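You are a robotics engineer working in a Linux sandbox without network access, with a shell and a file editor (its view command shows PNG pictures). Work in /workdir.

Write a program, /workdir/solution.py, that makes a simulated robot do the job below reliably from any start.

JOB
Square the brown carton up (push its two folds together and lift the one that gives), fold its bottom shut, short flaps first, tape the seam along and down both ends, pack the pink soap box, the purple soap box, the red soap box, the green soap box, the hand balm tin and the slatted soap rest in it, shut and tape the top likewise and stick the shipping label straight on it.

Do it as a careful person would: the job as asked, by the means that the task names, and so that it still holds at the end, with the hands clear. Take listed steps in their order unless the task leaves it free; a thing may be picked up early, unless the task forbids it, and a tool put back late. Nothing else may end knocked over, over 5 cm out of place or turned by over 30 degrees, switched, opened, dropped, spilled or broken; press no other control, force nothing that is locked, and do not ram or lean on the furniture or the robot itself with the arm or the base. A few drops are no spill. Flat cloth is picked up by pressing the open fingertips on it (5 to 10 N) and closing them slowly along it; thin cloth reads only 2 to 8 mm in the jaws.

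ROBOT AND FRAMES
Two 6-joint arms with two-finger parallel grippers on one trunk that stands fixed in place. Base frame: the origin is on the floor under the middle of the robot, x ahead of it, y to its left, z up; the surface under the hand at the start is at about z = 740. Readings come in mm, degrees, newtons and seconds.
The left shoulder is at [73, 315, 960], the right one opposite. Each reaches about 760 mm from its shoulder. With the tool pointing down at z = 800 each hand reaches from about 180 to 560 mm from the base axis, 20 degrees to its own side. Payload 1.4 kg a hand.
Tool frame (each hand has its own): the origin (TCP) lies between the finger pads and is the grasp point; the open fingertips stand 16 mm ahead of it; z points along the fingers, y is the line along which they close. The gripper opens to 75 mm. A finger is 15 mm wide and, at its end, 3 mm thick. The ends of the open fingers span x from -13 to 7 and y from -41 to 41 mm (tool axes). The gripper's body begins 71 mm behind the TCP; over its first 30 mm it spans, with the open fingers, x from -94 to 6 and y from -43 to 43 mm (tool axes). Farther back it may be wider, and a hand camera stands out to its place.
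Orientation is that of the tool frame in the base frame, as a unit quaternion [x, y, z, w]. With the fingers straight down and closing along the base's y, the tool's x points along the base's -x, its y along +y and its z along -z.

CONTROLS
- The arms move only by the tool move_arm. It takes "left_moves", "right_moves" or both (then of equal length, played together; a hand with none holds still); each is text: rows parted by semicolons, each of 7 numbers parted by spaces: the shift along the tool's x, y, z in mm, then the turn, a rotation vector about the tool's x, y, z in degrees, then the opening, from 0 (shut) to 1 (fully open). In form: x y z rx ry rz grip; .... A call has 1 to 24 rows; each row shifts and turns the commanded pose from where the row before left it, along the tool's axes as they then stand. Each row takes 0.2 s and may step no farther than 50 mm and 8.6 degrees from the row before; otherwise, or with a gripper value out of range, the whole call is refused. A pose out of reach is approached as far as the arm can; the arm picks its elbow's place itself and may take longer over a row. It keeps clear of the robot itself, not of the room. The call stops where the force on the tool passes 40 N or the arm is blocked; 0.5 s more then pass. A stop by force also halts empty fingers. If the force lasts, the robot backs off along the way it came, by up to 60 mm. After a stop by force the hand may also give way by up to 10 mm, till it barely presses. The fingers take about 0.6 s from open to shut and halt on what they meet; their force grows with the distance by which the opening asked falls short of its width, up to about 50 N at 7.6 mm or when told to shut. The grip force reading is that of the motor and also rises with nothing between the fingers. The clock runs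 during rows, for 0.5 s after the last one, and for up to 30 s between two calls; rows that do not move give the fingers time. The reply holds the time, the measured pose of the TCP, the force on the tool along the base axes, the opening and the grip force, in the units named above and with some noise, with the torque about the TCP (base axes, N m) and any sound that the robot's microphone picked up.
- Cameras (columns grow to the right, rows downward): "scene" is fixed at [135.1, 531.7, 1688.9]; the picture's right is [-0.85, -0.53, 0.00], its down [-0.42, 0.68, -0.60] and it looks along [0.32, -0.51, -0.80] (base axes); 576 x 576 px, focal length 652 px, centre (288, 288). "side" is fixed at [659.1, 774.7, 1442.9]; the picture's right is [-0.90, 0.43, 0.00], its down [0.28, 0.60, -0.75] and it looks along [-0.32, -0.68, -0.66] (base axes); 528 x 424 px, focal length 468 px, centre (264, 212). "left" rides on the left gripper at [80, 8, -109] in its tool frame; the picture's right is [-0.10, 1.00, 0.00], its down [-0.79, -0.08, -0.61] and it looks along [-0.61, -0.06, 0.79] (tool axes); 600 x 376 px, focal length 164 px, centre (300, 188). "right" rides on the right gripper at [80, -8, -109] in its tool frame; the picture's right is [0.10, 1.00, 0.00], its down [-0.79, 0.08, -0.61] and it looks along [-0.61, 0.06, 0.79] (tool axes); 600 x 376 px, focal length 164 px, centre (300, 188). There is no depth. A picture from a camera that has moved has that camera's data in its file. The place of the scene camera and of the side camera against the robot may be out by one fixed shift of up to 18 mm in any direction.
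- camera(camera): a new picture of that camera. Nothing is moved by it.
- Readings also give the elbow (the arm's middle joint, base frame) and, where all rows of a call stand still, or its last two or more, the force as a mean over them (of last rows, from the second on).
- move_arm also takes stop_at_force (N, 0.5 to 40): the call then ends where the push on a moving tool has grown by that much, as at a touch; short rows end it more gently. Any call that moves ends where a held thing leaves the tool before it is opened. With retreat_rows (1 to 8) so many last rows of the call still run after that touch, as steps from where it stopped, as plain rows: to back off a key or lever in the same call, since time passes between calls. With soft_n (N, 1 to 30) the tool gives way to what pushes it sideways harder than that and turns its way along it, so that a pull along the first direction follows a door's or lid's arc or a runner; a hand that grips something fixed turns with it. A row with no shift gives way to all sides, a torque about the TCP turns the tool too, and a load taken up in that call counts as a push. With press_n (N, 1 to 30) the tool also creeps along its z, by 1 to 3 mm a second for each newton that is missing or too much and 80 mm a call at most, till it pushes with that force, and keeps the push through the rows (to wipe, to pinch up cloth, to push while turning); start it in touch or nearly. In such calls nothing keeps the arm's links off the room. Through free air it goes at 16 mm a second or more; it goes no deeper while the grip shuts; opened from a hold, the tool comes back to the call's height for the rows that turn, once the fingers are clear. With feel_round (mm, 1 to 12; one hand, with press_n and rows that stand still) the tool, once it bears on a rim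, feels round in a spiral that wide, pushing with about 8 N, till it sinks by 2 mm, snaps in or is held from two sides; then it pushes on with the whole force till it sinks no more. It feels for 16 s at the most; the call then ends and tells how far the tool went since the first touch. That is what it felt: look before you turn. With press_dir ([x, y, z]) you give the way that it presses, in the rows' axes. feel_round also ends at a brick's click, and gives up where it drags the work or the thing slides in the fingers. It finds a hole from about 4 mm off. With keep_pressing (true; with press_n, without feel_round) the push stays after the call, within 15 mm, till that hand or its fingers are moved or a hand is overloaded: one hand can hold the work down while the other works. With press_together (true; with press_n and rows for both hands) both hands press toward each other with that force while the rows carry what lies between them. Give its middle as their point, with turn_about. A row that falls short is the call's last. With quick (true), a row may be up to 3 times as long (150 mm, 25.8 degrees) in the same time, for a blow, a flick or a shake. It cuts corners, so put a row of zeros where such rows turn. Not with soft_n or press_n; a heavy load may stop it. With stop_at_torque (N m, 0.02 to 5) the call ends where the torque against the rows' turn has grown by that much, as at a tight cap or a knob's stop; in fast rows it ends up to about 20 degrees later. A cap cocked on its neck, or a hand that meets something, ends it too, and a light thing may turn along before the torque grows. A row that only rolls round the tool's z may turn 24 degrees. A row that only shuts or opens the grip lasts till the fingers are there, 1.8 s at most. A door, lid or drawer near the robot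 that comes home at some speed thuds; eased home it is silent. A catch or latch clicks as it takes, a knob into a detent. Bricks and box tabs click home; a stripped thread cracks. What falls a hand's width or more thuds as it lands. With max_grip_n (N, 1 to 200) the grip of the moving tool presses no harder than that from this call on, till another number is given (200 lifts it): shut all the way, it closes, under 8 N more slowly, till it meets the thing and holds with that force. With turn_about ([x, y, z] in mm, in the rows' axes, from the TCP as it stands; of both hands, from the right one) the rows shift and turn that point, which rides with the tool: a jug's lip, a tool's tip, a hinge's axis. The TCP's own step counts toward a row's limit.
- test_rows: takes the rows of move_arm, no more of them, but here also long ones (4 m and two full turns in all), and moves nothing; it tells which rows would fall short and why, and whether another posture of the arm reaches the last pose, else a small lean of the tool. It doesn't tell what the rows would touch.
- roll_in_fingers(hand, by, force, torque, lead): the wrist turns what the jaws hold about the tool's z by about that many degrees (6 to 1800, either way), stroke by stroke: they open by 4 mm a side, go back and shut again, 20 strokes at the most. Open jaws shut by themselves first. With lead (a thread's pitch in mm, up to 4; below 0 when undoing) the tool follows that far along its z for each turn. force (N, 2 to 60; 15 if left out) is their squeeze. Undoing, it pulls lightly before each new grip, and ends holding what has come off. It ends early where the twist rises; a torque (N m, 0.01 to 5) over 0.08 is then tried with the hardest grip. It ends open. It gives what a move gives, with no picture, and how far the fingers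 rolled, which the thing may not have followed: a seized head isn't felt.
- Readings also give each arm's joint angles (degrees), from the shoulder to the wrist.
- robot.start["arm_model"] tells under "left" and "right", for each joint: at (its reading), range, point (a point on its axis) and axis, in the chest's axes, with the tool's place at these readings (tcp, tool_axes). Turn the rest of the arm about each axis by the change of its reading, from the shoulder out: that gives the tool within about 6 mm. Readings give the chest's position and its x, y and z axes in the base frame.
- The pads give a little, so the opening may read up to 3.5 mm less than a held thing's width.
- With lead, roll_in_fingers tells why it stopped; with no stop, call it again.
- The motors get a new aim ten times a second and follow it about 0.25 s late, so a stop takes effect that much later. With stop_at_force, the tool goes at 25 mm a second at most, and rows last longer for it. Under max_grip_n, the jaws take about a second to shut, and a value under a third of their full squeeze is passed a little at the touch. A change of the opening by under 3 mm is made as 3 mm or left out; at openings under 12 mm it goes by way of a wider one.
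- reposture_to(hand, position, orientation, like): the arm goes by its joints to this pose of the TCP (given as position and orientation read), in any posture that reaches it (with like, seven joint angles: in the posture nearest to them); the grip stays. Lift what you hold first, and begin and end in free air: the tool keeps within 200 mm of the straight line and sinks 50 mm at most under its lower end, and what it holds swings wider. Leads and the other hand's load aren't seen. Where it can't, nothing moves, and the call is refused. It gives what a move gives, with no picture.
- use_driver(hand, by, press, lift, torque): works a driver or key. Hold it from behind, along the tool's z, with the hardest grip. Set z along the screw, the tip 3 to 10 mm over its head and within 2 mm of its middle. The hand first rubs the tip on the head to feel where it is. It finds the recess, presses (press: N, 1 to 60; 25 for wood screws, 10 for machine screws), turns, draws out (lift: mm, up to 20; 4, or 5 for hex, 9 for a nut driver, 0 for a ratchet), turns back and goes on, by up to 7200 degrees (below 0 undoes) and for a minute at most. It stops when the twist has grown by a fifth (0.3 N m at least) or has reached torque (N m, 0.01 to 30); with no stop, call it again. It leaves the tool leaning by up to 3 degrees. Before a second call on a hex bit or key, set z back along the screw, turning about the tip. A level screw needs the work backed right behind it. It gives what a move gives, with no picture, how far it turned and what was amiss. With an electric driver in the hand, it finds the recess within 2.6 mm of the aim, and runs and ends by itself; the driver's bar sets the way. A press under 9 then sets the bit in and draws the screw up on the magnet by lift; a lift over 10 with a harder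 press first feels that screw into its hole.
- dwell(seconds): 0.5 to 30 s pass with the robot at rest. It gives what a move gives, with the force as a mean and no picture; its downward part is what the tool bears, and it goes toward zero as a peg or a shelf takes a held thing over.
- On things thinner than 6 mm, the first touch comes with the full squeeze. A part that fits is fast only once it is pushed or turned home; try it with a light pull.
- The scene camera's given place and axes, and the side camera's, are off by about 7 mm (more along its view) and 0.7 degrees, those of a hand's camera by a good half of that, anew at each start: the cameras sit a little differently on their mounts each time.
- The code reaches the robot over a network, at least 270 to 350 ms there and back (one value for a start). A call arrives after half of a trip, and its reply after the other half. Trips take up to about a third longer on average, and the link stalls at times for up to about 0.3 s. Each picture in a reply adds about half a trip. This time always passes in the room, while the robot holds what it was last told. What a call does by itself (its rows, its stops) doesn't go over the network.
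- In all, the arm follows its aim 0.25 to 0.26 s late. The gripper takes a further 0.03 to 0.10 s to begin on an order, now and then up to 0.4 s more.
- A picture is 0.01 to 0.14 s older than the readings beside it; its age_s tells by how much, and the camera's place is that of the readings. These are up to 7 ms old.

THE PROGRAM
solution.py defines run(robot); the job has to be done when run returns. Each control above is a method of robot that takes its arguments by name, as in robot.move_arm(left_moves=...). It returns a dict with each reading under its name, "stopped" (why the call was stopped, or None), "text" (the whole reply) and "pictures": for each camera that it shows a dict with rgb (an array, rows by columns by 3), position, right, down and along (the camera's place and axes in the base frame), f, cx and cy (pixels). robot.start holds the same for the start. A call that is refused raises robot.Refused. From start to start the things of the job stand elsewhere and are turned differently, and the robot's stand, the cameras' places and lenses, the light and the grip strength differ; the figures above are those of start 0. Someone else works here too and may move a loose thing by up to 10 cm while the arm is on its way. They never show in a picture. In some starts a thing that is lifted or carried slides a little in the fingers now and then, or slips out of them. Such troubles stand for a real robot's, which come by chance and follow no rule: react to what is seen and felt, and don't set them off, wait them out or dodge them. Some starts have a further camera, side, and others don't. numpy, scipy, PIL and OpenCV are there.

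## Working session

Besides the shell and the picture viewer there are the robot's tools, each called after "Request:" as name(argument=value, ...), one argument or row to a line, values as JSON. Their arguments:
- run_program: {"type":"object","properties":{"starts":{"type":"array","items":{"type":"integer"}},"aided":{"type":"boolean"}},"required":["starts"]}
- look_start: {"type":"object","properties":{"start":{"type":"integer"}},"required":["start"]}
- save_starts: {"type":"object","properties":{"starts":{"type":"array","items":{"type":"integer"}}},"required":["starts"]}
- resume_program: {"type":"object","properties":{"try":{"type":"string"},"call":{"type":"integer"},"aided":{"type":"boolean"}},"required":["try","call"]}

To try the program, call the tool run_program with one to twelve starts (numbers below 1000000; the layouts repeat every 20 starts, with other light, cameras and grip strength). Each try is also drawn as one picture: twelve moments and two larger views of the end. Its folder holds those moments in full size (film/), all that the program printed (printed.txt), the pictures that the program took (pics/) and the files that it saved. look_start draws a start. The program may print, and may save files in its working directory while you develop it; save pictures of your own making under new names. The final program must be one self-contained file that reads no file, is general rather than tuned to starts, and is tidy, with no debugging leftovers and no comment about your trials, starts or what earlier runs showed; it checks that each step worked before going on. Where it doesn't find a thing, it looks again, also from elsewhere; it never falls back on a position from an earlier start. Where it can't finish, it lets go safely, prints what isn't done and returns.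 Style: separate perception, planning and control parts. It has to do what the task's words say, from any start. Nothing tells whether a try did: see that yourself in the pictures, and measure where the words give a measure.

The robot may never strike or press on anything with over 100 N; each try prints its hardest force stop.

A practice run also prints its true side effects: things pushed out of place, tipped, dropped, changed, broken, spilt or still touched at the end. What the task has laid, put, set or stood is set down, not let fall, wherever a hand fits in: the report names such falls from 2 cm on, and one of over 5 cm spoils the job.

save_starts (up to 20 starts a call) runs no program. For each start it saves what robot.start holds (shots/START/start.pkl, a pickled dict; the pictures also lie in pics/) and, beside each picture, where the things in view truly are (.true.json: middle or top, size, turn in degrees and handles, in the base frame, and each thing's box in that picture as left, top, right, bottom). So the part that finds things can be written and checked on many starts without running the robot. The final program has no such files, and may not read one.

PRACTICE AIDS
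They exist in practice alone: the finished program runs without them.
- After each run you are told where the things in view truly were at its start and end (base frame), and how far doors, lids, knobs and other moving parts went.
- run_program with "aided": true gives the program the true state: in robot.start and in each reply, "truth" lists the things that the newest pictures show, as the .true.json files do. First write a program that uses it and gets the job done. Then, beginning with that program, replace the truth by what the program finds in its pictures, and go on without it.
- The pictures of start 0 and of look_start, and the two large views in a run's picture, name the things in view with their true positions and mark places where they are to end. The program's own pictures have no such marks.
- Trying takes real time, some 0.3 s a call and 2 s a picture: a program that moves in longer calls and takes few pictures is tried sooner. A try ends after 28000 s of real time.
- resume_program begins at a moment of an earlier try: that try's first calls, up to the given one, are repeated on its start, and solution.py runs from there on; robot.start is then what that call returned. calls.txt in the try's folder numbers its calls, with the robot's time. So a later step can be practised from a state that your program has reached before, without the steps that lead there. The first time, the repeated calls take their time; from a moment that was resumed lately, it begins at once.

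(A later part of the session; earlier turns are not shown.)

```bash
cd /workdir && cat mk; sed -n '1,40p' solution.py; sed -n '/^# Control: the steps\|^def survey(cell)/,/^def take_gun/p' solution.py
```

```text
#!/bin/bash
# ./mk [python line]: dev build;  ./mk final: the program alone
cd /workdir
if [ "$1" = final ]; then cat src/[a-x]_*.py | grep -v '#DEV' > solution.py; else (cat src/[a-x]_*.py src/y_dev.py; echo "$1") > solution.py; fi
python3 -m py_compile solution.py
import contextlib
import copy
import functools
import itertools
import math

import cv2
import numpy as np
from scipy.spatial.distance import cdist
from scipy.spatial.transform import Rotation

# --------------------------------------------------------------------------------------
# Geometry (mm, degrees, newtons; base frame unless said otherwise)
# --------------------------------------------------------------------------------------
X, Y, Z = np.eye(3)
SIDE = {"left": 1, "right": -1}
HANDS = tuple(SIDE)


def vec(*v):
    return np.array(v, float)


def unit(v):
    return np.asarray(v, float) / np.linalg.norm(v)


def sin(deg):
    return math.sin(math.radians(deg))


def cos(deg):
    return math.cos(math.radians(deg))


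def wrap(deg, period=360.0):
    return (deg + period / 2) % period - period / 2


def rot(axis, deg):
# Control: the steps of the job
# --------------------------------------------------------------------------------------
def survey(cell):
    """Looks over the bench from many postures, to find the things and how the arms truly stand."""
    cell.room.solids["unknown"] = [Solid(Pose((450, 0, TABLE + 55)), (700, 1400, 90)),
                                   Solid(Pose((700, 0, 900), rot(Y, SHEET_LEAN)), (100, 900, 500))]
    cell.park("left")
    views = []
    for hand in reversed(HANDS):
        for pose in survey_poses(hand):
            cell.travel(hand, pose, 0)
            views.append(cell.view(hand))
        cell.park(hand)
    cell.room.remove("unknown")
    sure = map_bench(views, cell.arms.model, cell.room)
    if min(sure) < 0.35:
        raise Trouble("not all things on the bench can be made out")
    cell.shear, cell.gun_home = FLAT_SHEAR, cell.room.poses["gun"]


def look_at_lying(cell, shears):
    middle = cell.room.poses["carton"](0, -80 * cos(cell.shear), 80 * sin(cell.shear))
    cell.look_for("carton", middle, functools.partial(cell.note_carton, shears=shears))
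    return cell.room.poses["carton"]


def slide_flat(cell):
    """Draws the flat carton under two fingertips to where there is room to open it."""
    arms = cell.arms
    for _ in range(3):
        flat = cell.room.poses["carton"]
        goal = cell.plan.opening_place(flat)
        if apart(goal, flat) < 1:
            return
        for hand in HANDS:
            cell.travel(hand, on_flat(flat, hand, 90), 0)
        cell.confirm("carton", cell.note_lying, HANDS)
        arms.move({hand: on_flat(flat, hand, 26) for hand in HANDS}, step=25)
        level = {hand: cell.touch(hand, on_flat(flat, hand, -3)).apply(PUSH_TIP)[2] - TABLE for hand in HANDS}
        drag = 3.5 * unit(goal.p - flat.p + 1e-3 * X)
        arms.move({hand: [on_flat(flat, hand, level[hand], -7 * Z), on_flat(goal, hand, level[hand], drag - 7 * Z),
                          on_flat(goal, hand, level[hand], -7 * Z), on_flat(goal, hand, 90)] for hand in HANDS}, step=10)
        cell.set_lying(goal, FLAT_SHEAR)
        if not cell.note_lying([cell.view(hand) for hand in HANDS], 90):
            look_at_lying(cell, (FLAT_SHEAR,))


def reach_folds(cell):
    """Brings a fingertip down beside each fold. Gives the push, and the heights at which the tips meet the table."""
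    arms, push = cell.arms, cell.plan.fold_push(cell.room.poses["carton"])[0]
    fold_y, fold_z = right_fold(cell.shear, 0)
    cell.travel("left", push.left(FOLD_LEFT + 15, 110, lean=8), push.OPENING["left"])
    cell.travel("right", push.right(fold_y - 15, fold_z + 100), push.OPENING["right"])
    cell.confirm("carton", cell.note_lying, HANDS)
    push, levels = cell.plan.fold_push(cell.room.poses["carton"])[0], {}
    beside = {"left": lambda z: push.left(FOLD_LEFT + 9, z, lean=8), "right": lambda z: push.right(fold_y - 6, z)}
    for hand in HANDS if cell.shear < 12 else ["left"]:
        arms.go(hand, [beside[hand](40), beside[hand](14)], step=25)
        levels[hand] = push.tip(hand, cell.touch(hand, beside[hand](-12)))[2]
        if levels[hand] > 3:
            raise Trouble("a fingertip doesn't get down to the table")
    arms.go("right", beside["right"](levels.get("right", fold_z - 20) + 6), step=25)
    return push, levels


def open_folds(cell, push, levels):
    """Pushes the folds together at the height of their creases and lifts the right one, till the carton is half open."""
    arms, low = cell.arms, levels["left"] + 1.5

    def squeeze(force, y, z):
        arms.move({"left": push.left(FOLD_LEFT - 2, low, force), "right": push.right(y, z, force)}, step=8)
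        return push.tip("left", arms.pose("left"))[1] - push.tip("right", arms.pose("right"))[1]

    for height in (7, 8.5, 5.5):
        level = levels["right"] + height
        squeeze(0, FOLD_RIGHT - 8, level)
        for force, lift in ((0, 0), (8, 0), (SQUEEZE, 0), (SQUEEZE, 15), (SQUEEZE, 30)):
            if squeeze(force, FOLD_RIGHT - 5, level + lift) < FOLD_LEFT - FOLD_RIGHT - 24 - 0.6 * force:
                raise Trouble("a fingertip slid over a fold")
        for shear, force in ((20, 25), (30, 18), (45, 11)):
            span = squeeze(force, *right_fold(shear, shear / 5 - 4))
        if span < 340:
            return
        for force, lift in ((8, 60), (8, 20), (4, 0)):
            squeeze(force, FOLD_RIGHT - 5, level + lift)
    raise Trouble("the carton doesn't give")


def raise_walls(cell, push, low):
    """Pushes the half open carton on till it leans the other way, and toward the middle of the bench."""
    arms, aside = cell.arms, sidestep(push.place)

    def squeeze(shear, force, rise, lean, shift=0.0):
        y, z = right_fold(max(shear, cell.shear), 6)
        arms.move({"left": push.left(FOLD_LEFT - shift, low + rise, force, lean), "right": push.right(y - shift, z, force)},
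                  step=10)
        return push.shear(*map(arms.pose, HANDS))

    squeeze(60, 7, 0, 22)
    squeeze(65, 6, 12, 22)
    squeeze(82, 5, 13, 30, aside)
    push.place, push.tilt = push.place @ Pose(-aside * Y), 10
    cell.set_lying(cell.room.poses["carton"] @ Pose(-aside * Y), 90)
    if not any(squeeze(99, force, 13, 37) > 99 for force in (3, 5, 7, 9)):
        raise Trouble("the carton doesn't come square")


def square_up(cell):
    """Opens the flat carton, and bends it well past square so that it springs back to square."""
    arms = cell.arms
    if cell.shear >= 80:
        return
    if cell.shear < 12:
        slide_flat(cell)
    push, levels = reach_folds(cell)
    if cell.shear < 12:
        open_folds(cell, push, levels)
    raise_walls(cell, push, levels["left"] + 1.5)
    arms.go("right", push.right(*right_fold(106, 10), 2, down=9), step=5)
    arms.go("left", [push.left(FOLD_LEFT + 35, 40, lean=40), push.left(FOLD_LEFT + 135, 140)], step=25)
    arms.go("right", [push.right(*right_fold(shear, 10), down=down) for shear, down in ((115, 7), (126, 4))], step=10)
    arms.go("right", [push.right(*right_fold(shear, 10)) for shear in (135, 143)], stop_at_force=12)
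    arms.dwell(8)
    arms.go("right", [push.right(*right_fold(shear, 2)) for shear in (130, 120, 110, 100, 90)]
            + [push.right(*right_fold(85, -50))], step=15)
    look_at_lying(cell, (87,))
    if cell.shear < 80:
        raise Trouble("the carton sprang back")


def push_away(cell, by):
    """Pushes the lying tube away from the robot."""
    tube = cell.room.poses["carton"]
    cell.park("right")
    cell.travel("left", behind_flap(tube, 12, 45), 0)
    cell.arms.go("left", [behind_flap(tube, 12), behind_flap(tube, -by), behind_flap(tube, 12 - by),
                          behind_flap(tube, 12 - by, 45)], step=10)
    cell.set_lying(tube @ Pose(by * X), cell.shear)
    look_at_lying(cell, (cell.shear,))


def stand_up(cell):
    """Stands the squared carton on its top flaps, bottom up."""
    if not cell.carton:
        square_up(cell)
        tumble(cell)
    cell.shear = None


def tumble(cell):
    arms, carton = cell.arms, Carton(Pose(), on_flaps=True)
    carton = carton.at(cell.plan.folding_place(carton))
    if cell.room.poses["carton"].p[0] < 350:
        push_away(cell, 380 - cell.room.poses["carton"].p[0])
    hand, way, ease = cell.plan.tumble(cell.room.poses["carton"], carton.place)
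    cell.park(other(hand))
    cell.travel(hand, way[0], 60)
    cell.confirm("carton", cell.note_lying, [hand])
    arms.go(hand, way[1], step=15)
    cell.pinch(hand, "flap", 1.5, 6)
    cell.carton_may_be = [carton]
    arms.go(hand, way[2:-2], step=20, turn=6)
    arms.go(hand, way[-2], step=8)
    arms.grip(hand, 30)
    arms.go(hand, way[-1], step=25)
    cell.set_standing(carton)
    cell.look_at_carton()


def push_flaps(cell, which, pose, opening, stages):
    """Folds two flaps at once, by stages counted from where each one rests. Each hand aims ahead by as much as it lags."""
    arms, carton = cell.arms, cell.carton
    lead = {hand: np.zeros(3) for hand in HANDS}

    def angle(hand, stage):
        return stage + carton.flaps[which[hand]] * max(0, 1 - stage / 90)

    for hand in HANDS:
        cell.travel(hand, pose(carton, hand, angle(hand, 0), 40).shifted(15 * Z), opening)
    cell.confirm("carton", cell.note_standing, HANDS)
    arms.move({hand: pose(carton, hand, angle(hand, 0), 16) for hand in HANDS})
    for last, stage in zip((0, *stages), stages):
        axes = {hand: carton.flap(which[hand], angle(hand, stage)).R for hand in HANDS}
        arms.move({hand: [pose(carton, hand, angle(hand, part)).shifted(axes[hand] @ lead[hand])
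                          for part in ((last + stage) / 2, stage)] for hand in HANDS}, step=15)
        for hand in HANDS:
            lag = pose(carton, hand, angle(hand, stage)).apply(PUSH_TIP) - arms.pose(hand).apply(PUSH_TIP)
            lead[hand] += axes[hand].T @ lag * (1 if stage < 45 else 0.7)
            lead[hand] *= min(1, 35 / np.linalg.norm(lead[hand]))


def push_short_flaps(cell, *last_stages):
    push_flaps(cell, SHORT_OF, on_short_flap, 20, (15, 27, 40, 55, 72, *last_stages))


def twist_far_flap(cell, meanwhile=lambda: None):
    """Folds the far long flap over the short ones, far enough to keep them down."""
    arms, carton = cell.arms, cell.carton
    arms.go("right", far_flap_pinch(carton, carton.flaps[FAR]), 45, step=25)
    cell.pinch("right", "flap", 1.5, 6)
    arms.go("right", [far_flap_pinch(carton, angle) for angle in (15, 30, 45)], turn=5)
    meanwhile()
    arms.go("right", far_flap_pinch(carton, 60), turn=5)
    arms.dwell(5)
    let_go_of_flap(cell, "right", far_flap_pinch(carton, 34))
    cell.set_standing(carton.at(flaps=(0, 31, *np.maximum(carton.flaps[2:], 85))))
    flaps = cell.look_at_flaps()
    if flaps[FAR] < 20 or min(flaps[2:]) < 70:
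        raise Trouble("the long flap doesn't keep the short ones down")


def overbend_short_flaps(cell):
    """Bends the empty carton's short flaps right in, so that they stay level by themselves."""
    make_room(cell, folding_moves, move_to_fold)
    arms, carton = cell.arms, cell.carton
    push_short_flaps(cell, 91, 115, 140, OVERBEND)
    arms.dwell(4)
    arms.move({hand: [on_short_flap(carton, hand, angle, 3) for angle in (140, 115, 90, 65, 40)] for hand in HANDS}, step=25)
    cell.set_standing(carton.at(flaps=(0, 0, 92, 92)))
    if min(cell.look_at_flaps()[2:]) < 83:
        raise Trouble("the short flaps sprang back")


def fold_over_short_flaps(cell):
    if cell.carton.flaps[FAR] < 24:
        cell.park("left")
        cell.travel("right", far_flap_pinch(cell.carton, cell.carton.flaps[FAR]) @ Pose(-60 * Z), 45)
        cell.confirm("carton", cell.note_standing, ["right"])
        twist_far_flap(cell)


def hold_and_fold_over(cell):
    """Folds the full carton's short flaps in, and holds both with one hand till a long flap lies over them."""
    make_room(cell, folding_moves, move_to_fold)
    arms, carton = cell.arms, cell.carton
    push_short_flaps(cell, 91)
    arms.move({"right": arms.aim("right").shifted(carton.place.R @ (25 * X)),
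               "left": across_short_flaps(carton, 47, 3, 28, (4, 0), x=-5)}, {"left": 0}, step=15)
    arms.go("left", [across_short_flaps(carton, y, height, lean) for y, height, lean in ((22, 7, 28), (-47, 9, 30), (-47, 1, 32))],
            step=15)
    arms.go("left", across_short_flaps(carton, -47, -1, 38, (4, 4)), turn=4)
    pressing = arms.pose("right")
    arms.go("right", [pressing.shifted(carton.place.R @ away) for away in ((0, -25, 30), (0, -70, 100))], step=25)
    arms.go("right", far_flap_pinch(carton, 0) @ Pose(-60 * Z), 45, step=25)
    away = [across_short_flaps(carton, *pose) for pose in ((-42, 18, 36), (0, 32, 34), (35, 100, 30, (0, 0), -30))]
    twist_far_flap(cell, lambda: arms.go("left", away, step=25))


def carry(cell, goal):
    """Takes the standing carton by its near flap to goal, and keeps hold of the flap."""
    arms, carton = cell.arms, cell.carton
    hold = near_flap_pinch(carton, carton.flaps[NEAR])
    cell.park("right")
    cell.travel("left", hold @ Pose(-60 * Z), 45)
    cell.confirm("carton", cell.note_standing, ["left"])
    cell.carton_may_be = [carton.at(carton.place.toward(goal, part)) for part in (0.5, 1)]
    arms.go("left", hold, step=25)
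    cell.pinch("left", "flap", 1.5, 6)
    arms.go("left", [near_flap_pinch(carton.at(carton.place.toward(goal, part).shifted(2 * Z)), 0)
                     for part in np.linspace(0, 1.03, 9)[1:]], step=20, turn=5)
    cell.set_standing(carton.at(goal))
    arms.go("left", near_flap_pinch(cell.carton, 0))


def make_room(cell, moves, move_carton):
    """Has the carton moved if the moves to come can't be made where it stands."""
    if cell.plan.ease(moves(cell.carton), cell.room.obstacles("table", "carton", *GOODS)) < 0:
        move_carton(cell)


def let_go_of_flap(cell, hand, pinch):
    cell.arms.go(hand, pinch)
    cell.arms.grip(hand, 24)
    cell.arms.go(hand, pinch @ Pose(-70 * Z))


def turn_to_tape(cell):
    """Takes the carton to where it is taped, and bends its near flap over the crease's stiff start."""
    goal = cell.plan.taping_place(cell.carton)
    carry(cell, goal)
    cell.arms.go("left", [near_flap_pinch(cell.carton, angle) for angle in (12, 24, 35)], turn=5)
    cell.arms.dwell(3)
    let_go_of_flap(cell, "left", near_flap_pinch(cell.carton, 20))
    cell.set_standing(cell.carton.at(flaps=(18, 26, 84, 84)))
    cell.look_at_carton()


def fold_long_flaps(cell):
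    """Presses both long flaps down, so that they spring back no more than halfway."""
    arms, carton = cell.arms, cell.carton
    push_flaps(cell, LONG_OF, on_long_flap, 50, (12, 25, 40, 57, 76, 94))
    arms.dwell(8)
    arms.move({hand: [arms.pose(hand).shifted(up * Z) for up in (10, 65)] for hand in HANDS}, step=20)
    cell.set_standing(carton.at(flaps=(51, 51, 87, 87)))
    if min(cell.look_at_flaps()[:2]) < 42:
        raise Trouble("the long flaps sprang back")


def take_gun(cell, hold):
```

```bash
cd /workdir && cat > dev/lint.py <<'E'
import ast,re,collections
src=open('/workdir/solution.py').read(); T=ast.parse(src)
loads=collections.Counter([n.id for n in ast.walk(T) if isinstance(n,ast.Name) and isinstance(n.ctx,ast.Load)]+[n.attr for n in ast.walk(T) if isinstance(n,ast.Attribute) and isinstance(n.ctx,ast.Load)])
for n in ast.walk(T):
    if isinstance(n,(ast.FunctionDef,ast.ClassDef)) and not loads[n.name] and not n.name.startswith('__') and n.name!='run': print('unused def',n.name)
    if isinstance(n,ast.Attribute) and isinstance(n.ctx,ast.Store) and not loads[n.attr]: print('unused attr',n.attr)
    if isinstance(n,ast.FunctionDef):
        L={x.id for x in ast.walk(n) if isinstance(x,ast.Name) and isinstance(x.ctx,ast.Load)}
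        for x in ast.walk(n):
            if isinstance(x,ast.Name) and isinstance(x.ctx,ast.Store) and x.id not in L and x.id!='_': print('unused local',n.name,x.id)
        for a in n.args.args:
            if a.arg not in L and a.arg!='self': print('unused arg',n.name,a.arg)
for n in T.body:
    if isinstance(n,ast.Assign):
        for x in ast.walk(n):
            if isinstance(x,ast.Name) and isinstance(x.ctx,ast.Store) and not loads[x.id]: print('unused const',x.id)
import builtins
defined={x.id for x in ast.walk(T) if isinstance(x,ast.Name) and isinstance(x.ctx,ast.Store)}|{n.name for n in ast.walk(T) if isinstance(n,(ast.FunctionDef,ast.ClassDef,ast.ExceptHandler))}|{a.arg for a in ast.walk(T) if isinstance(a,ast.arg)}|{(a.asname or a.name) for a in ast.walk(T) if isinstance(a,ast.alias)}|set(dir(builtins))
print('undefined',{x.id for x in ast.walk(T) if isinstance(x,ast.Name)}-defined)
for i,l in enumerate(src.split('\n')):
    if len(l)>122: print(i+1,len(l),l.strip()[:150])
for m in re.finditer(r'\n\n\n\n|[^\n]\n\n?(?=def |class |# -----+\n# )',src):
    k=src.count('\n',0,m.end())+1
    if not src.split('\n')[k-2].startswith(('# ---','@')): print('spacing',k)
E
python3 dev/lint.py; grep -n "^# [A-Z]" solution.py | grep -v "^.*# The \(carton's\|gun's\|label's\|goods\|edge\|right\)" | cut -c1-110
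```

```text
unused local tumble ease
unused local fetch_gun ease
unused local turn_to_label ease
unused attr doubt
unused const ROLLER_RADIUS
undefined set()
345 123 walls = ((first, 180), (first + 2 * across, 0), (first + across - along, shear + 180), (first + across + along, shear))
453 124 return label_solids(label) + [Solid(label @ Pose((30, 0, -FEEDER_HEIGHT / 2 - 0.5)), (110, 120, FEEDER_HEIGHT), "dark")]
486 124 return ([Solid(place @ Pose((x * SLAT_PITCH, 0, REST[2] - 0.5)), (10, REST[1], 1), "slats") for x in np.arange(-2.5, 3)]
875 124 pose, _, sure = find(views, SHAPES[name], guess, span, range(-span // 3, span // 3 + 1, 5), room.without("table", name))
929 129 find_thing(views, room, "feeder", upright((470, -440, TABLE + BOARD + FEEDER_HEIGHT), 0), 200, range(-24, 25, 6), 6)]
947 127 on_gun = [fit.agrees[fit.marks[0][2] < 4].sum() / max(15, (fit.marks[0][2] < 4).sum()) if fit.marks else 0 for fit in fits]
1087 126 poses = [(tube @ lying @ hold).turned(tube.R @ rot(Y, pitch) @ tube.R.T, (tube @ lying)(-LONG_HINGE - 50, 0, HALF_WIDTH))]
1109 123 """The tool pose, turned as R, whose fingers bear on the flap's outer face with their tips this far from the crease."""
1123 125 return against(carton.flap(SHORT_OF[hand], angle), carton.place.R @ R @ DOWN, np.interp(angle, (90, 130), (66, 58)), gap)
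1130 123 return against(carton.flap(LONG_OF[hand], angle), carton.place.R @ R @ DOWN, np.interp(angle, (50, 85), (64, 57)), gap)
1167 124 + [(*(ROLL[:2] + 34 * vec(cos(a), sin(a))), z, 20) for a in range(0, 360, 45) for z in (-9, 9)], float)
1196 127 fingertips, so they take it where it will hang nearly as it is to stand, lift it past the tipping point and set it down."""
1312 124 options = [option for option in itertools.product(range(-75, 76, 15), (-20, -10, 0, 10), (-30, 0, 30), (-40, 0, 60))
1331 128 options = [upright((x, y, TABLE), yaw) for x in (368, 385, 400) for y in range(-60, 181, 10) for yaw in range(-9, 7, 3)]
1361 126 return (("right", (gun @ hold).shifted(up * Z), 65) for up in (0, GUN_LIFT) for hold in (TAPING_HOLD, CARRY_HOLD))
1428 135 """To which of the yaws the carton is to be turned, on which side of the seam the label goes, and the pinch's tilt and skew."""
1885 124 arms.move({"left": push.left(FOLD_LEFT - shift, low + rise, force, lean), "right": push.right(y - shift, z, force)},
1961 123 """Folds two flaps at once, by stages counted from where each one rests. Each hand aims ahead by as much as it lags."""
2008 125 arms.move({hand: [on_short_flap(carton, hand, angle, 3) for angle in (140, 115, 90, 65, 40)] for hand in HANDS}, step=25)
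2029 131 arms.go("left", [across_short_flaps(carton, y, height, lean) for y, height, lean in ((22, 7, 28), (-47, 9, 30), (-47, 1, 32))],
2158 126 carton.place.R @ (0, ahead, up)) for y, height, tilt, ahead, up in way], step=step, turn=4)
2393 123 cell.travel("right", cell.plan.look_pose("right", cell.carton.place(0, 0, 80), 400, 35, cell.balls("left"), 80), 0)
2440 123 arms.go("right", [label_pinch(label.shifted(up * Z), tilt, skew, depth) for up, depth in ((10, 3), (30, -27))], step=7)
spacing 12
spacing 508
13:# Geometry (mm, degrees, newtons; base frame unless said otherwise)
108:# The arms' build
255:# The things of the job
507:# Perception: pictures
509:# How stuff looks once the table is made grey: hue and its range, then the limits of saturation and of bri
602:# Perception: fitting solids to pictures
781:# Perception: finding the things and the arms' errors
978:# Planning: ways through the room
1030:# Planning: how the hands take and push things
1266:# Planning: where on the bench to do each step
1501:# Control: the arms
1618:# Control: moving and looking
1791:# Control: the steps of the job
2488:# Control: getting over troubles, and the job as a whole
```

```bash
cd /workdir && grep -n "doubt\|ROLLER_RADIUS" src/*.py | cut -c1-200; grep -n "ease" src/j_steps.py src/k_steps.py | cut -c1-170; sed -n 1,4p src/a_geometry.py; sed -n '/^class Fit/,/^def settle/p' src/d_vision.py
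```

```text
src/c_things.py:174:ROLLER, ROLLER_RADIUS = vec(232, -31.5, 0), 14.0
src/d_vision.py:210:        self.doubt = spread * np.sqrt(np.diag(np.linalg.inv(normal))[:count])
src/j_steps.py:72:    """Pushes the folds together at the height of their creases and lifts the right one, till the carton is half open."""
src/j_steps.py:166:    hand, way, ease = cell.plan.tumble(cell.room.poses["carton"], carton.place)
src/j_steps.py:167:    log("   tumble", hand, "to", fp(carton.place), f"{ease:.2f}")  #DEV
src/j_steps.py:286:    if cell.plan.ease(moves(cell.carton), cell.room.obstacles("table", "carton", *GOODS)) < 0:
src/j_steps.py:298:    """Takes the carton to where it is taped, and bends its near flap over the crease's stiff start."""
src/k_steps.py:32:    cell.release("right", 65, gun)
src/k_steps.py:47:    place, ease = cell.plan.regrasp_place()
src/k_steps.py:48:    log("   regrasp at", fp(place), f"{ease:.2f}")  #DEV
src/k_steps.py:273:    cell.release("left", cell.gripped["left"] + 12, place)
src/k_steps.py:295:        hold, grasp, ease = cell.plan.pick(name)
src/k_steps.py:296:        log("   pick", name, f"{ease:.2f}")  #DEV
src/k_steps.py:297:        if ease > enough and not on_edge(cell.room.poses[name]):
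src/k_steps.py:299:        hold, grasp, ease = cell.plan.pick(name, (-10, 0, 10, 20, PACKING_LEAN), (0, -9, 9, -18, 18), (0, -22, 22))
src/k_steps.py:300:        if ease < -0.7:
src/k_steps.py:339:    (yaw, *_), ease = cell.plan.labelling(carton)
src/k_steps.py:340:    log("   label plan", yaw, _, f"{ease:.2f}")  #DEV
src/k_steps.py:380:    cell.release("right", 14, spot)
import contextlib
import copy
import functools
import itertools
class Fit:
    """Adjusts a model's numbers till its outline lies on the views' edges.
    model(numbers) gives the views' camera poses and the solids; spread says how far each number may be off."""

    EDGE_NOISE = 2.0  # pixels, as neighbouring points err alike
    CAMERA_PLAY = vec(0.002, 0.002, 0.002, 0.6, 0.6, 0.6)  # radians and mm

    def __init__(self, views, model, usual, spread, others, reaches, start=None, play=1.0):
        self.views, self.model, self.others = views, model, others
        usual, spread = np.array(usual, float), np.array(spread, float)
        count = len(usual)
        scale = np.r_[spread, np.tile(self.CAMERA_PLAY * play, len(views))]
        off = np.zeros(len(scale))
        off[:count] = 0 if start is None else (start - usual) / spread
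        cameras, solids = model(usual + spread * off[:count])
        poses = cameras + [solid.pose for solid in solids]
        motions = []
        for change in np.diag(spread) * 0.01:
            cameras, solids = model(usual + spread * off[:count] + change)
            motions.append(twists(poses, cameras + [solid.pose for solid in solids]) * 100)
        self.motions = np.stack(motions, axis=2)
        for reach in reaches:
            slopes, misses, plain = self._measure(usual + spread * off[:count], off * scale, reach, scale)
            step = np.zeros(len(off))
            for softness in (reach / 2, reach / 3, reach / 4, reach / 5):
                weights = plain / (1 + ((misses - slopes @ step) / max(softness, 0.6)) ** 2) / self.EDGE_NOISE ** 2
                normal = slopes.T @ (slopes * weights[:, None]) + np.eye(len(off))
                step = np.linalg.solve(normal, slopes.T @ (weights * misses) - off)
            off += step
        self.numbers = usual + spread * off[:count]
        self.doubt = spread * np.sqrt(np.diag(np.linalg.inv(normal))[:count])
        self.agrees = (np.abs(misses - slopes @ step) < 1.2) & (plain > 0.5)
        self.share = self.agrees.sum() / max(len(self.agrees), 15)

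    def _measure(self, numbers, values, reach, scale):
        (cameras, solids), count = self.model(numbers), len(numbers)
        stuffs = np.array([solid.stuff or "" for solid in solids])
        slopes, misses, plain, self.marks = [np.zeros((0, len(values)))], [[]], [[]], []
        for i, (view, camera) in enumerate(zip(self.views, cameras)):
            own = slice(count + 6 * i, count + 6 * i + 6)
            kept, view.camera = view.camera, Pose(camera.p + values[own][3:],
                                                  from_rotvec(np.degrees(values[own][:3])) @ camera.R)
            points, normals, owners = outline(view, solids, self.others)
            if len(points):
                pixels = view.project(points)
                miss, how = match_edges(view, pixels, normals, stuffs[owners], reach)
                across = np.c_[normals * view.focal, -((pixels - view.centre) * normals).sum(axis=1)]
                pull = across @ view.camera.R.T / view.depth(points)[:, None]
                slope = np.zeros((len(points), len(values)))
                motion = self.motions[len(cameras) + owners] - self.motions[i]
                slope[:, :count] = np.einsum("ni,nik->nk", np.c_[np.cross(points, pull), pull], motion)
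                slope[:, own] = -np.c_[np.cross(points - view.camera.p, pull), pull] * scale[own]
                slopes.append(slope)
                misses.append(miss)
                plain.append(how)
                self.marks.append((i, pixels, owners))
            view.camera = kept
        return np.vstack(slopes), np.concatenate(misses), np.concatenate(plain)


def nudged(pose, numbers):
    """The pose shifted by (x, y) and turned about the upright by the third number."""
    return Pose(pose.p + (*numbers[:2], 0), rot(Z, numbers[2]) @ pose.R)


def search(views, shape, guess, span, turns, step, taken=()):
    """Tries a shape at places round the guess, but not inside the solids of taken. Gives the best pose,
    and by how much its stuff lies more inside its outline than outside (0 to 1)."""
    line = np.arange(-span, span + 0.1, max(step, span / 70))
    shifts = np.stack(np.meshgrid(line, line, [0.0]), axis=-1).reshape(-1, 3)
    scores, counts = np.zeros((2, len(turns), len(shifts)))
    stuffs = np.array([solid.stuff or "" for solid in shape(guess)])
    for view in views:
        hsv = view.colours()
        maps = {stuff: np.where(view.hidden, np.nan, cv2.GaussianBlur(likeness(hsv, stuff), (0, 0), 1)).astype(np.float32)
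                for stuff in set(stuffs) - {""}}
        mask, view.hidden = view.hidden, np.zeros_like(view.hidden)
        for i, turn in enumerate(turns):
            points, normals, owners = outline(view, shape(nudged(guess, (0, 0, turn))), [], 2.5 * step)
            for stuff, like in maps.items():
                own = stuffs[owners] == stuff
                if own.any():
                    pixels = view.project(points[own] + shifts[:, None])
                    aside = normals[own] * np.maximum(0.8 * step * view.focal / view.depth(points[own]), 1.5)[:, None]
                    contrast = sample(like, pixels - aside, np.nan) - sample(like, pixels + aside, np.nan)
                    scores[i] += np.nansum(contrast, axis=1)
                    counts[i] += 0.35 * own.sum() + 0.65 * np.isfinite(contrast).sum(axis=1)
        view.hidden = mask
    scores /= np.maximum(counts, 6)
    if taken:
        scores[:, Solids(taken).gaps(np.c_[guess.p + 15 * Z + shifts, np.full(len(shifts), 12)]) < 0] = -1
    i, j = np.unravel_index(scores.argmax(), scores.shape)
    return nudged(guess, (*shifts[j, :2], turns[i])), scores[i, j]
```

```bash
cd /workdir && ls && ./mk final && python3 dev/lint.py; wc -l solution.py; head -60 src/a_geometry.py
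```

```text
__pycache__
base.py
dev
dr
dry.py
exp.py
exp0.py
kin.py
lg
lib1.py
mk
old
pics
rs
runs
sh
shots
solution.py
src
start0
tmp
tools.py
unused local tumble ease
unused local fetch_gun ease
unused local turn_to_label ease
unused attr doubt
unused const ROLLER_RADIUS
undefined set()
345 123 walls = ((first, 180), (first + 2 * across, 0), (first + across - along, shear + 180), (first + across + along, shear))
453 124 return label_solids(label) + [Solid(label @ Pose((30, 0, -FEEDER_HEIGHT / 2 - 0.5)), (110, 120, FEEDER_HEIGHT), "dark")]
486 124 return ([Solid(place @ Pose((x * SLAT_PITCH, 0, REST[2] - 0.5)), (10, REST[1], 1), "slats") for x in np.arange(-2.5, 3)]
875 124 pose, _, sure = find(views, SHAPES[name], guess, span, range(-span // 3, span // 3 + 1, 5), room.without("table", name))
929 129 find_thing(views, room, "feeder", upright((470, -440, TABLE + BOARD + FEEDER_HEIGHT), 0), 200, range(-24, 25, 6), 6)]
947 127 on_gun = [fit.agrees[fit.marks[0][2] < 4].sum() / max(15, (fit.marks[0][2] < 4).sum()) if fit.marks else 0 for fit in fits]
1087 126 poses = [(tube @ lying @ hold).turned(tube.R @ rot(Y, pitch) @ tube.R.T, (tube @ lying)(-LONG_HINGE - 50, 0, HALF_WIDTH))]
1109 123 """The tool pose, turned as R, whose fingers bear on the flap's outer face with their tips this far from the crease."""
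1123 125 return against(carton.flap(SHORT_OF[hand], angle), carton.place.R @ R @ DOWN, np.interp(angle, (90, 130), (66, 58)), gap)
1130 123 return against(carton.flap(LONG_OF[hand], angle), carton.place.R @ R @ DOWN, np.interp(angle, (50, 85), (64, 57)), gap)
1167 124 + [(*(ROLL[:2] + 34 * vec(cos(a), sin(a))), z, 20) for a in range(0, 360, 45) for z in (-9, 9)], float)
1196 127 fingertips, so they take it where it will hang nearly as it is to stand, lift it past the tipping point and set it down."""
1312 124 options = [option for option in itertools.product(range(-75, 76, 15), (-20, -10, 0, 10), (-30, 0, 30), (-40, 0, 60))
1331 128 options = [upright((x, y, TABLE), yaw) for x in (368, 385, 400) for y in range(-60, 181, 10) for yaw in range(-9, 7, 3)]
1361 126 return (("right", (gun @ hold).shifted(up * Z), 65) for up in (0, GUN_LIFT) for hold in (TAPING_HOLD, CARRY_HOLD))
1428 135 """To which of the yaws the carton is to be turned, on which side of the seam the label goes, and the pinch's tilt and skew."""
1885 124 arms.move({"left": push.left(FOLD_LEFT - shift, low + rise, force, lean), "right": push.right(y - shift, z, force)},
1961 123 """Folds two flaps at once, by stages counted from where each one rests. Each hand aims ahead by as much as it lags."""
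2008 125 arms.move({hand: [on_short_flap(carton, hand, angle, 3) for angle in (140, 115, 90, 65, 40)] for hand in HANDS}, step=25)
2029 131 arms.go("left", [across_short_flaps(carton, y, height, lean) for y, height, lean in ((22, 7, 28), (-47, 9, 30), (-47, 1, 32))],
2158 126 carton.place.R @ (0, ahead, up)) for y, height, tilt, ahead, up in way], step=step, turn=4)
2393 123 cell.travel("right", cell.plan.look_pose("right", cell.carton.place(0, 0, 80), 400, 35, cell.balls("left"), 80), 0)
2440 123 arms.go("right", [label_pinch(label.shifted(up * Z), tilt, skew, depth) for up, depth in ((10, 3), (30, -27))], step=7)
spacing 12
spacing 508
2588 solution.py
import contextlib
import copy
import functools
import itertools
import math

import cv2
import numpy as np
from scipy.spatial.distance import cdist
from scipy.spatial.transform import Rotation

# --------------------------------------------------------------------------------------
# Geometry (mm, degrees, newtons; base frame unless said otherwise)
# --------------------------------------------------------------------------------------
X, Y, Z = np.eye(3)
SIDE = {"left": 1, "right": -1}
HANDS = tuple(SIDE)


def vec(*v):
    return np.array(v, float)


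def unit(v):
    return np.asarray(v, float) / np.linalg.norm(v)


def sin(deg):
    return math.sin(math.radians(deg))


def cos(deg):
    return math.cos(math.radians(deg))


def wrap(deg, period=360.0):
    return (deg + period / 2) % period - period / 2


def rot(axis, deg):
    """The turn about a unit axis."""
    return cv2.Rodrigues(axis * math.radians(deg))[0]


def rotvec(R):
    return np.degrees(Rotation.from_matrix(R).as_rotvec())


def from_rotvec(v):
    return cv2.Rodrigues(np.radians(np.asarray(v, float)))[0]


def heading(v):
    return math.degrees(math.atan2(v[1], v[0]))


def cross_matrix(v):
    return np.array([[0, -v[2], v[1]], [v[2], 0, -v[0]], [-v[1], v[0], 0]], float)
```

```bash
cd /workdir && cat mk; cat dev/ed.py; grep -n "ease" src/j_steps.py src/k_steps.py; grep -n "doubt" src/*.py; grep -n "ROLLER_RADIUS" src/*.py
```

```text
#!/bin/bash
# ./mk [python line]: dev build;  ./mk final: the program alone
cd /workdir
if [ "$1" = final ]; then cat src/[a-x]_*.py | grep -v '#DEV' > solution.py; else (cat src/[a-x]_*.py src/y_dev.py; echo "$1") > solution.py; fi
python3 -m py_compile solution.py
import glob
def sub(a,b,count=1):
    hits=[p for p in sorted(glob.glob('/workdir/src/*.py')) if a in open(p).read()]
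    assert len(hits)==1,(hits,a[:80]); s=open(hits[0]).read(); assert s.count(a)==count,(s.count(a),a[:80]); open(hits[0],'w').write(s.replace(a,b))
def redef(name,text,indent=''):
    """replace a whole def (top level or method)"""
    import re
    pat=re.compile(r'^'+indent+r'(?:def|class) '+name+r'[(:].*?(?=\n+'+(r'    (?:def |@)|\n\n\n\S|\Z' if indent else r'\S|\n*\Z')+')',re.S|re.M)
    hits=[p for p in sorted(glob.glob('/workdir/src/*.py')) if pat.search(open(p).read())]
    assert len(hits)==1,(hits,name); s=open(hits[0]).read(); open(hits[0],'w').write(pat.sub(lambda m:text.strip('\n'),s,1))
src/j_steps.py:72:    """Pushes the folds together at the height of their creases and lifts the right one, till the carton is half open."""
src/j_steps.py:166:    hand, way, ease = cell.plan.tumble(cell.room.poses["carton"], carton.place)
src/j_steps.py:167:    log("   tumble", hand, "to", fp(carton.place), f"{ease:.2f}")  #DEV
src/j_steps.py:286:    if cell.plan.ease(moves(cell.carton), cell.room.obstacles("table", "carton", *GOODS)) < 0:
src/j_steps.py:298:    """Takes the carton to where it is taped, and bends its near flap over the crease's stiff start."""
src/k_steps.py:32:    cell.release("right", 65, gun)
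src/k_steps.py:47:    place, ease = cell.plan.regrasp_place()
src/k_steps.py:48:    log("   regrasp at", fp(place), f"{ease:.2f}")  #DEV
src/k_steps.py:273:    cell.release("left", cell.gripped["left"] + 12, place)
src/k_steps.py:295:        hold, grasp, ease = cell.plan.pick(name)
src/k_steps.py:296:        log("   pick", name, f"{ease:.2f}")  #DEV
src/k_steps.py:297:        if ease > enough and not on_edge(cell.room.poses[name]):
src/k_steps.py:299:        hold, grasp, ease = cell.plan.pick(name, (-10, 0, 10, 20, PACKING_LEAN), (0, -9, 9, -18, 18), (0, -22, 22))
src/k_steps.py:300:        if ease < -0.7:
src/k_steps.py:339:    (yaw, *_), ease = cell.plan.labelling(carton)
src/k_steps.py:340:    log("   label plan", yaw, _, f"{ease:.2f}")  #DEV
src/k_steps.py:380:    cell.release("right", 14, spot)
src/d_vision.py:210:        self.doubt = spread * np.sqrt(np.diag(np.linalg.inv(normal))[:count])
src/c_things.py:174:ROLLER, ROLLER_RADIUS = vec(232, -31.5, 0), 14.0
```

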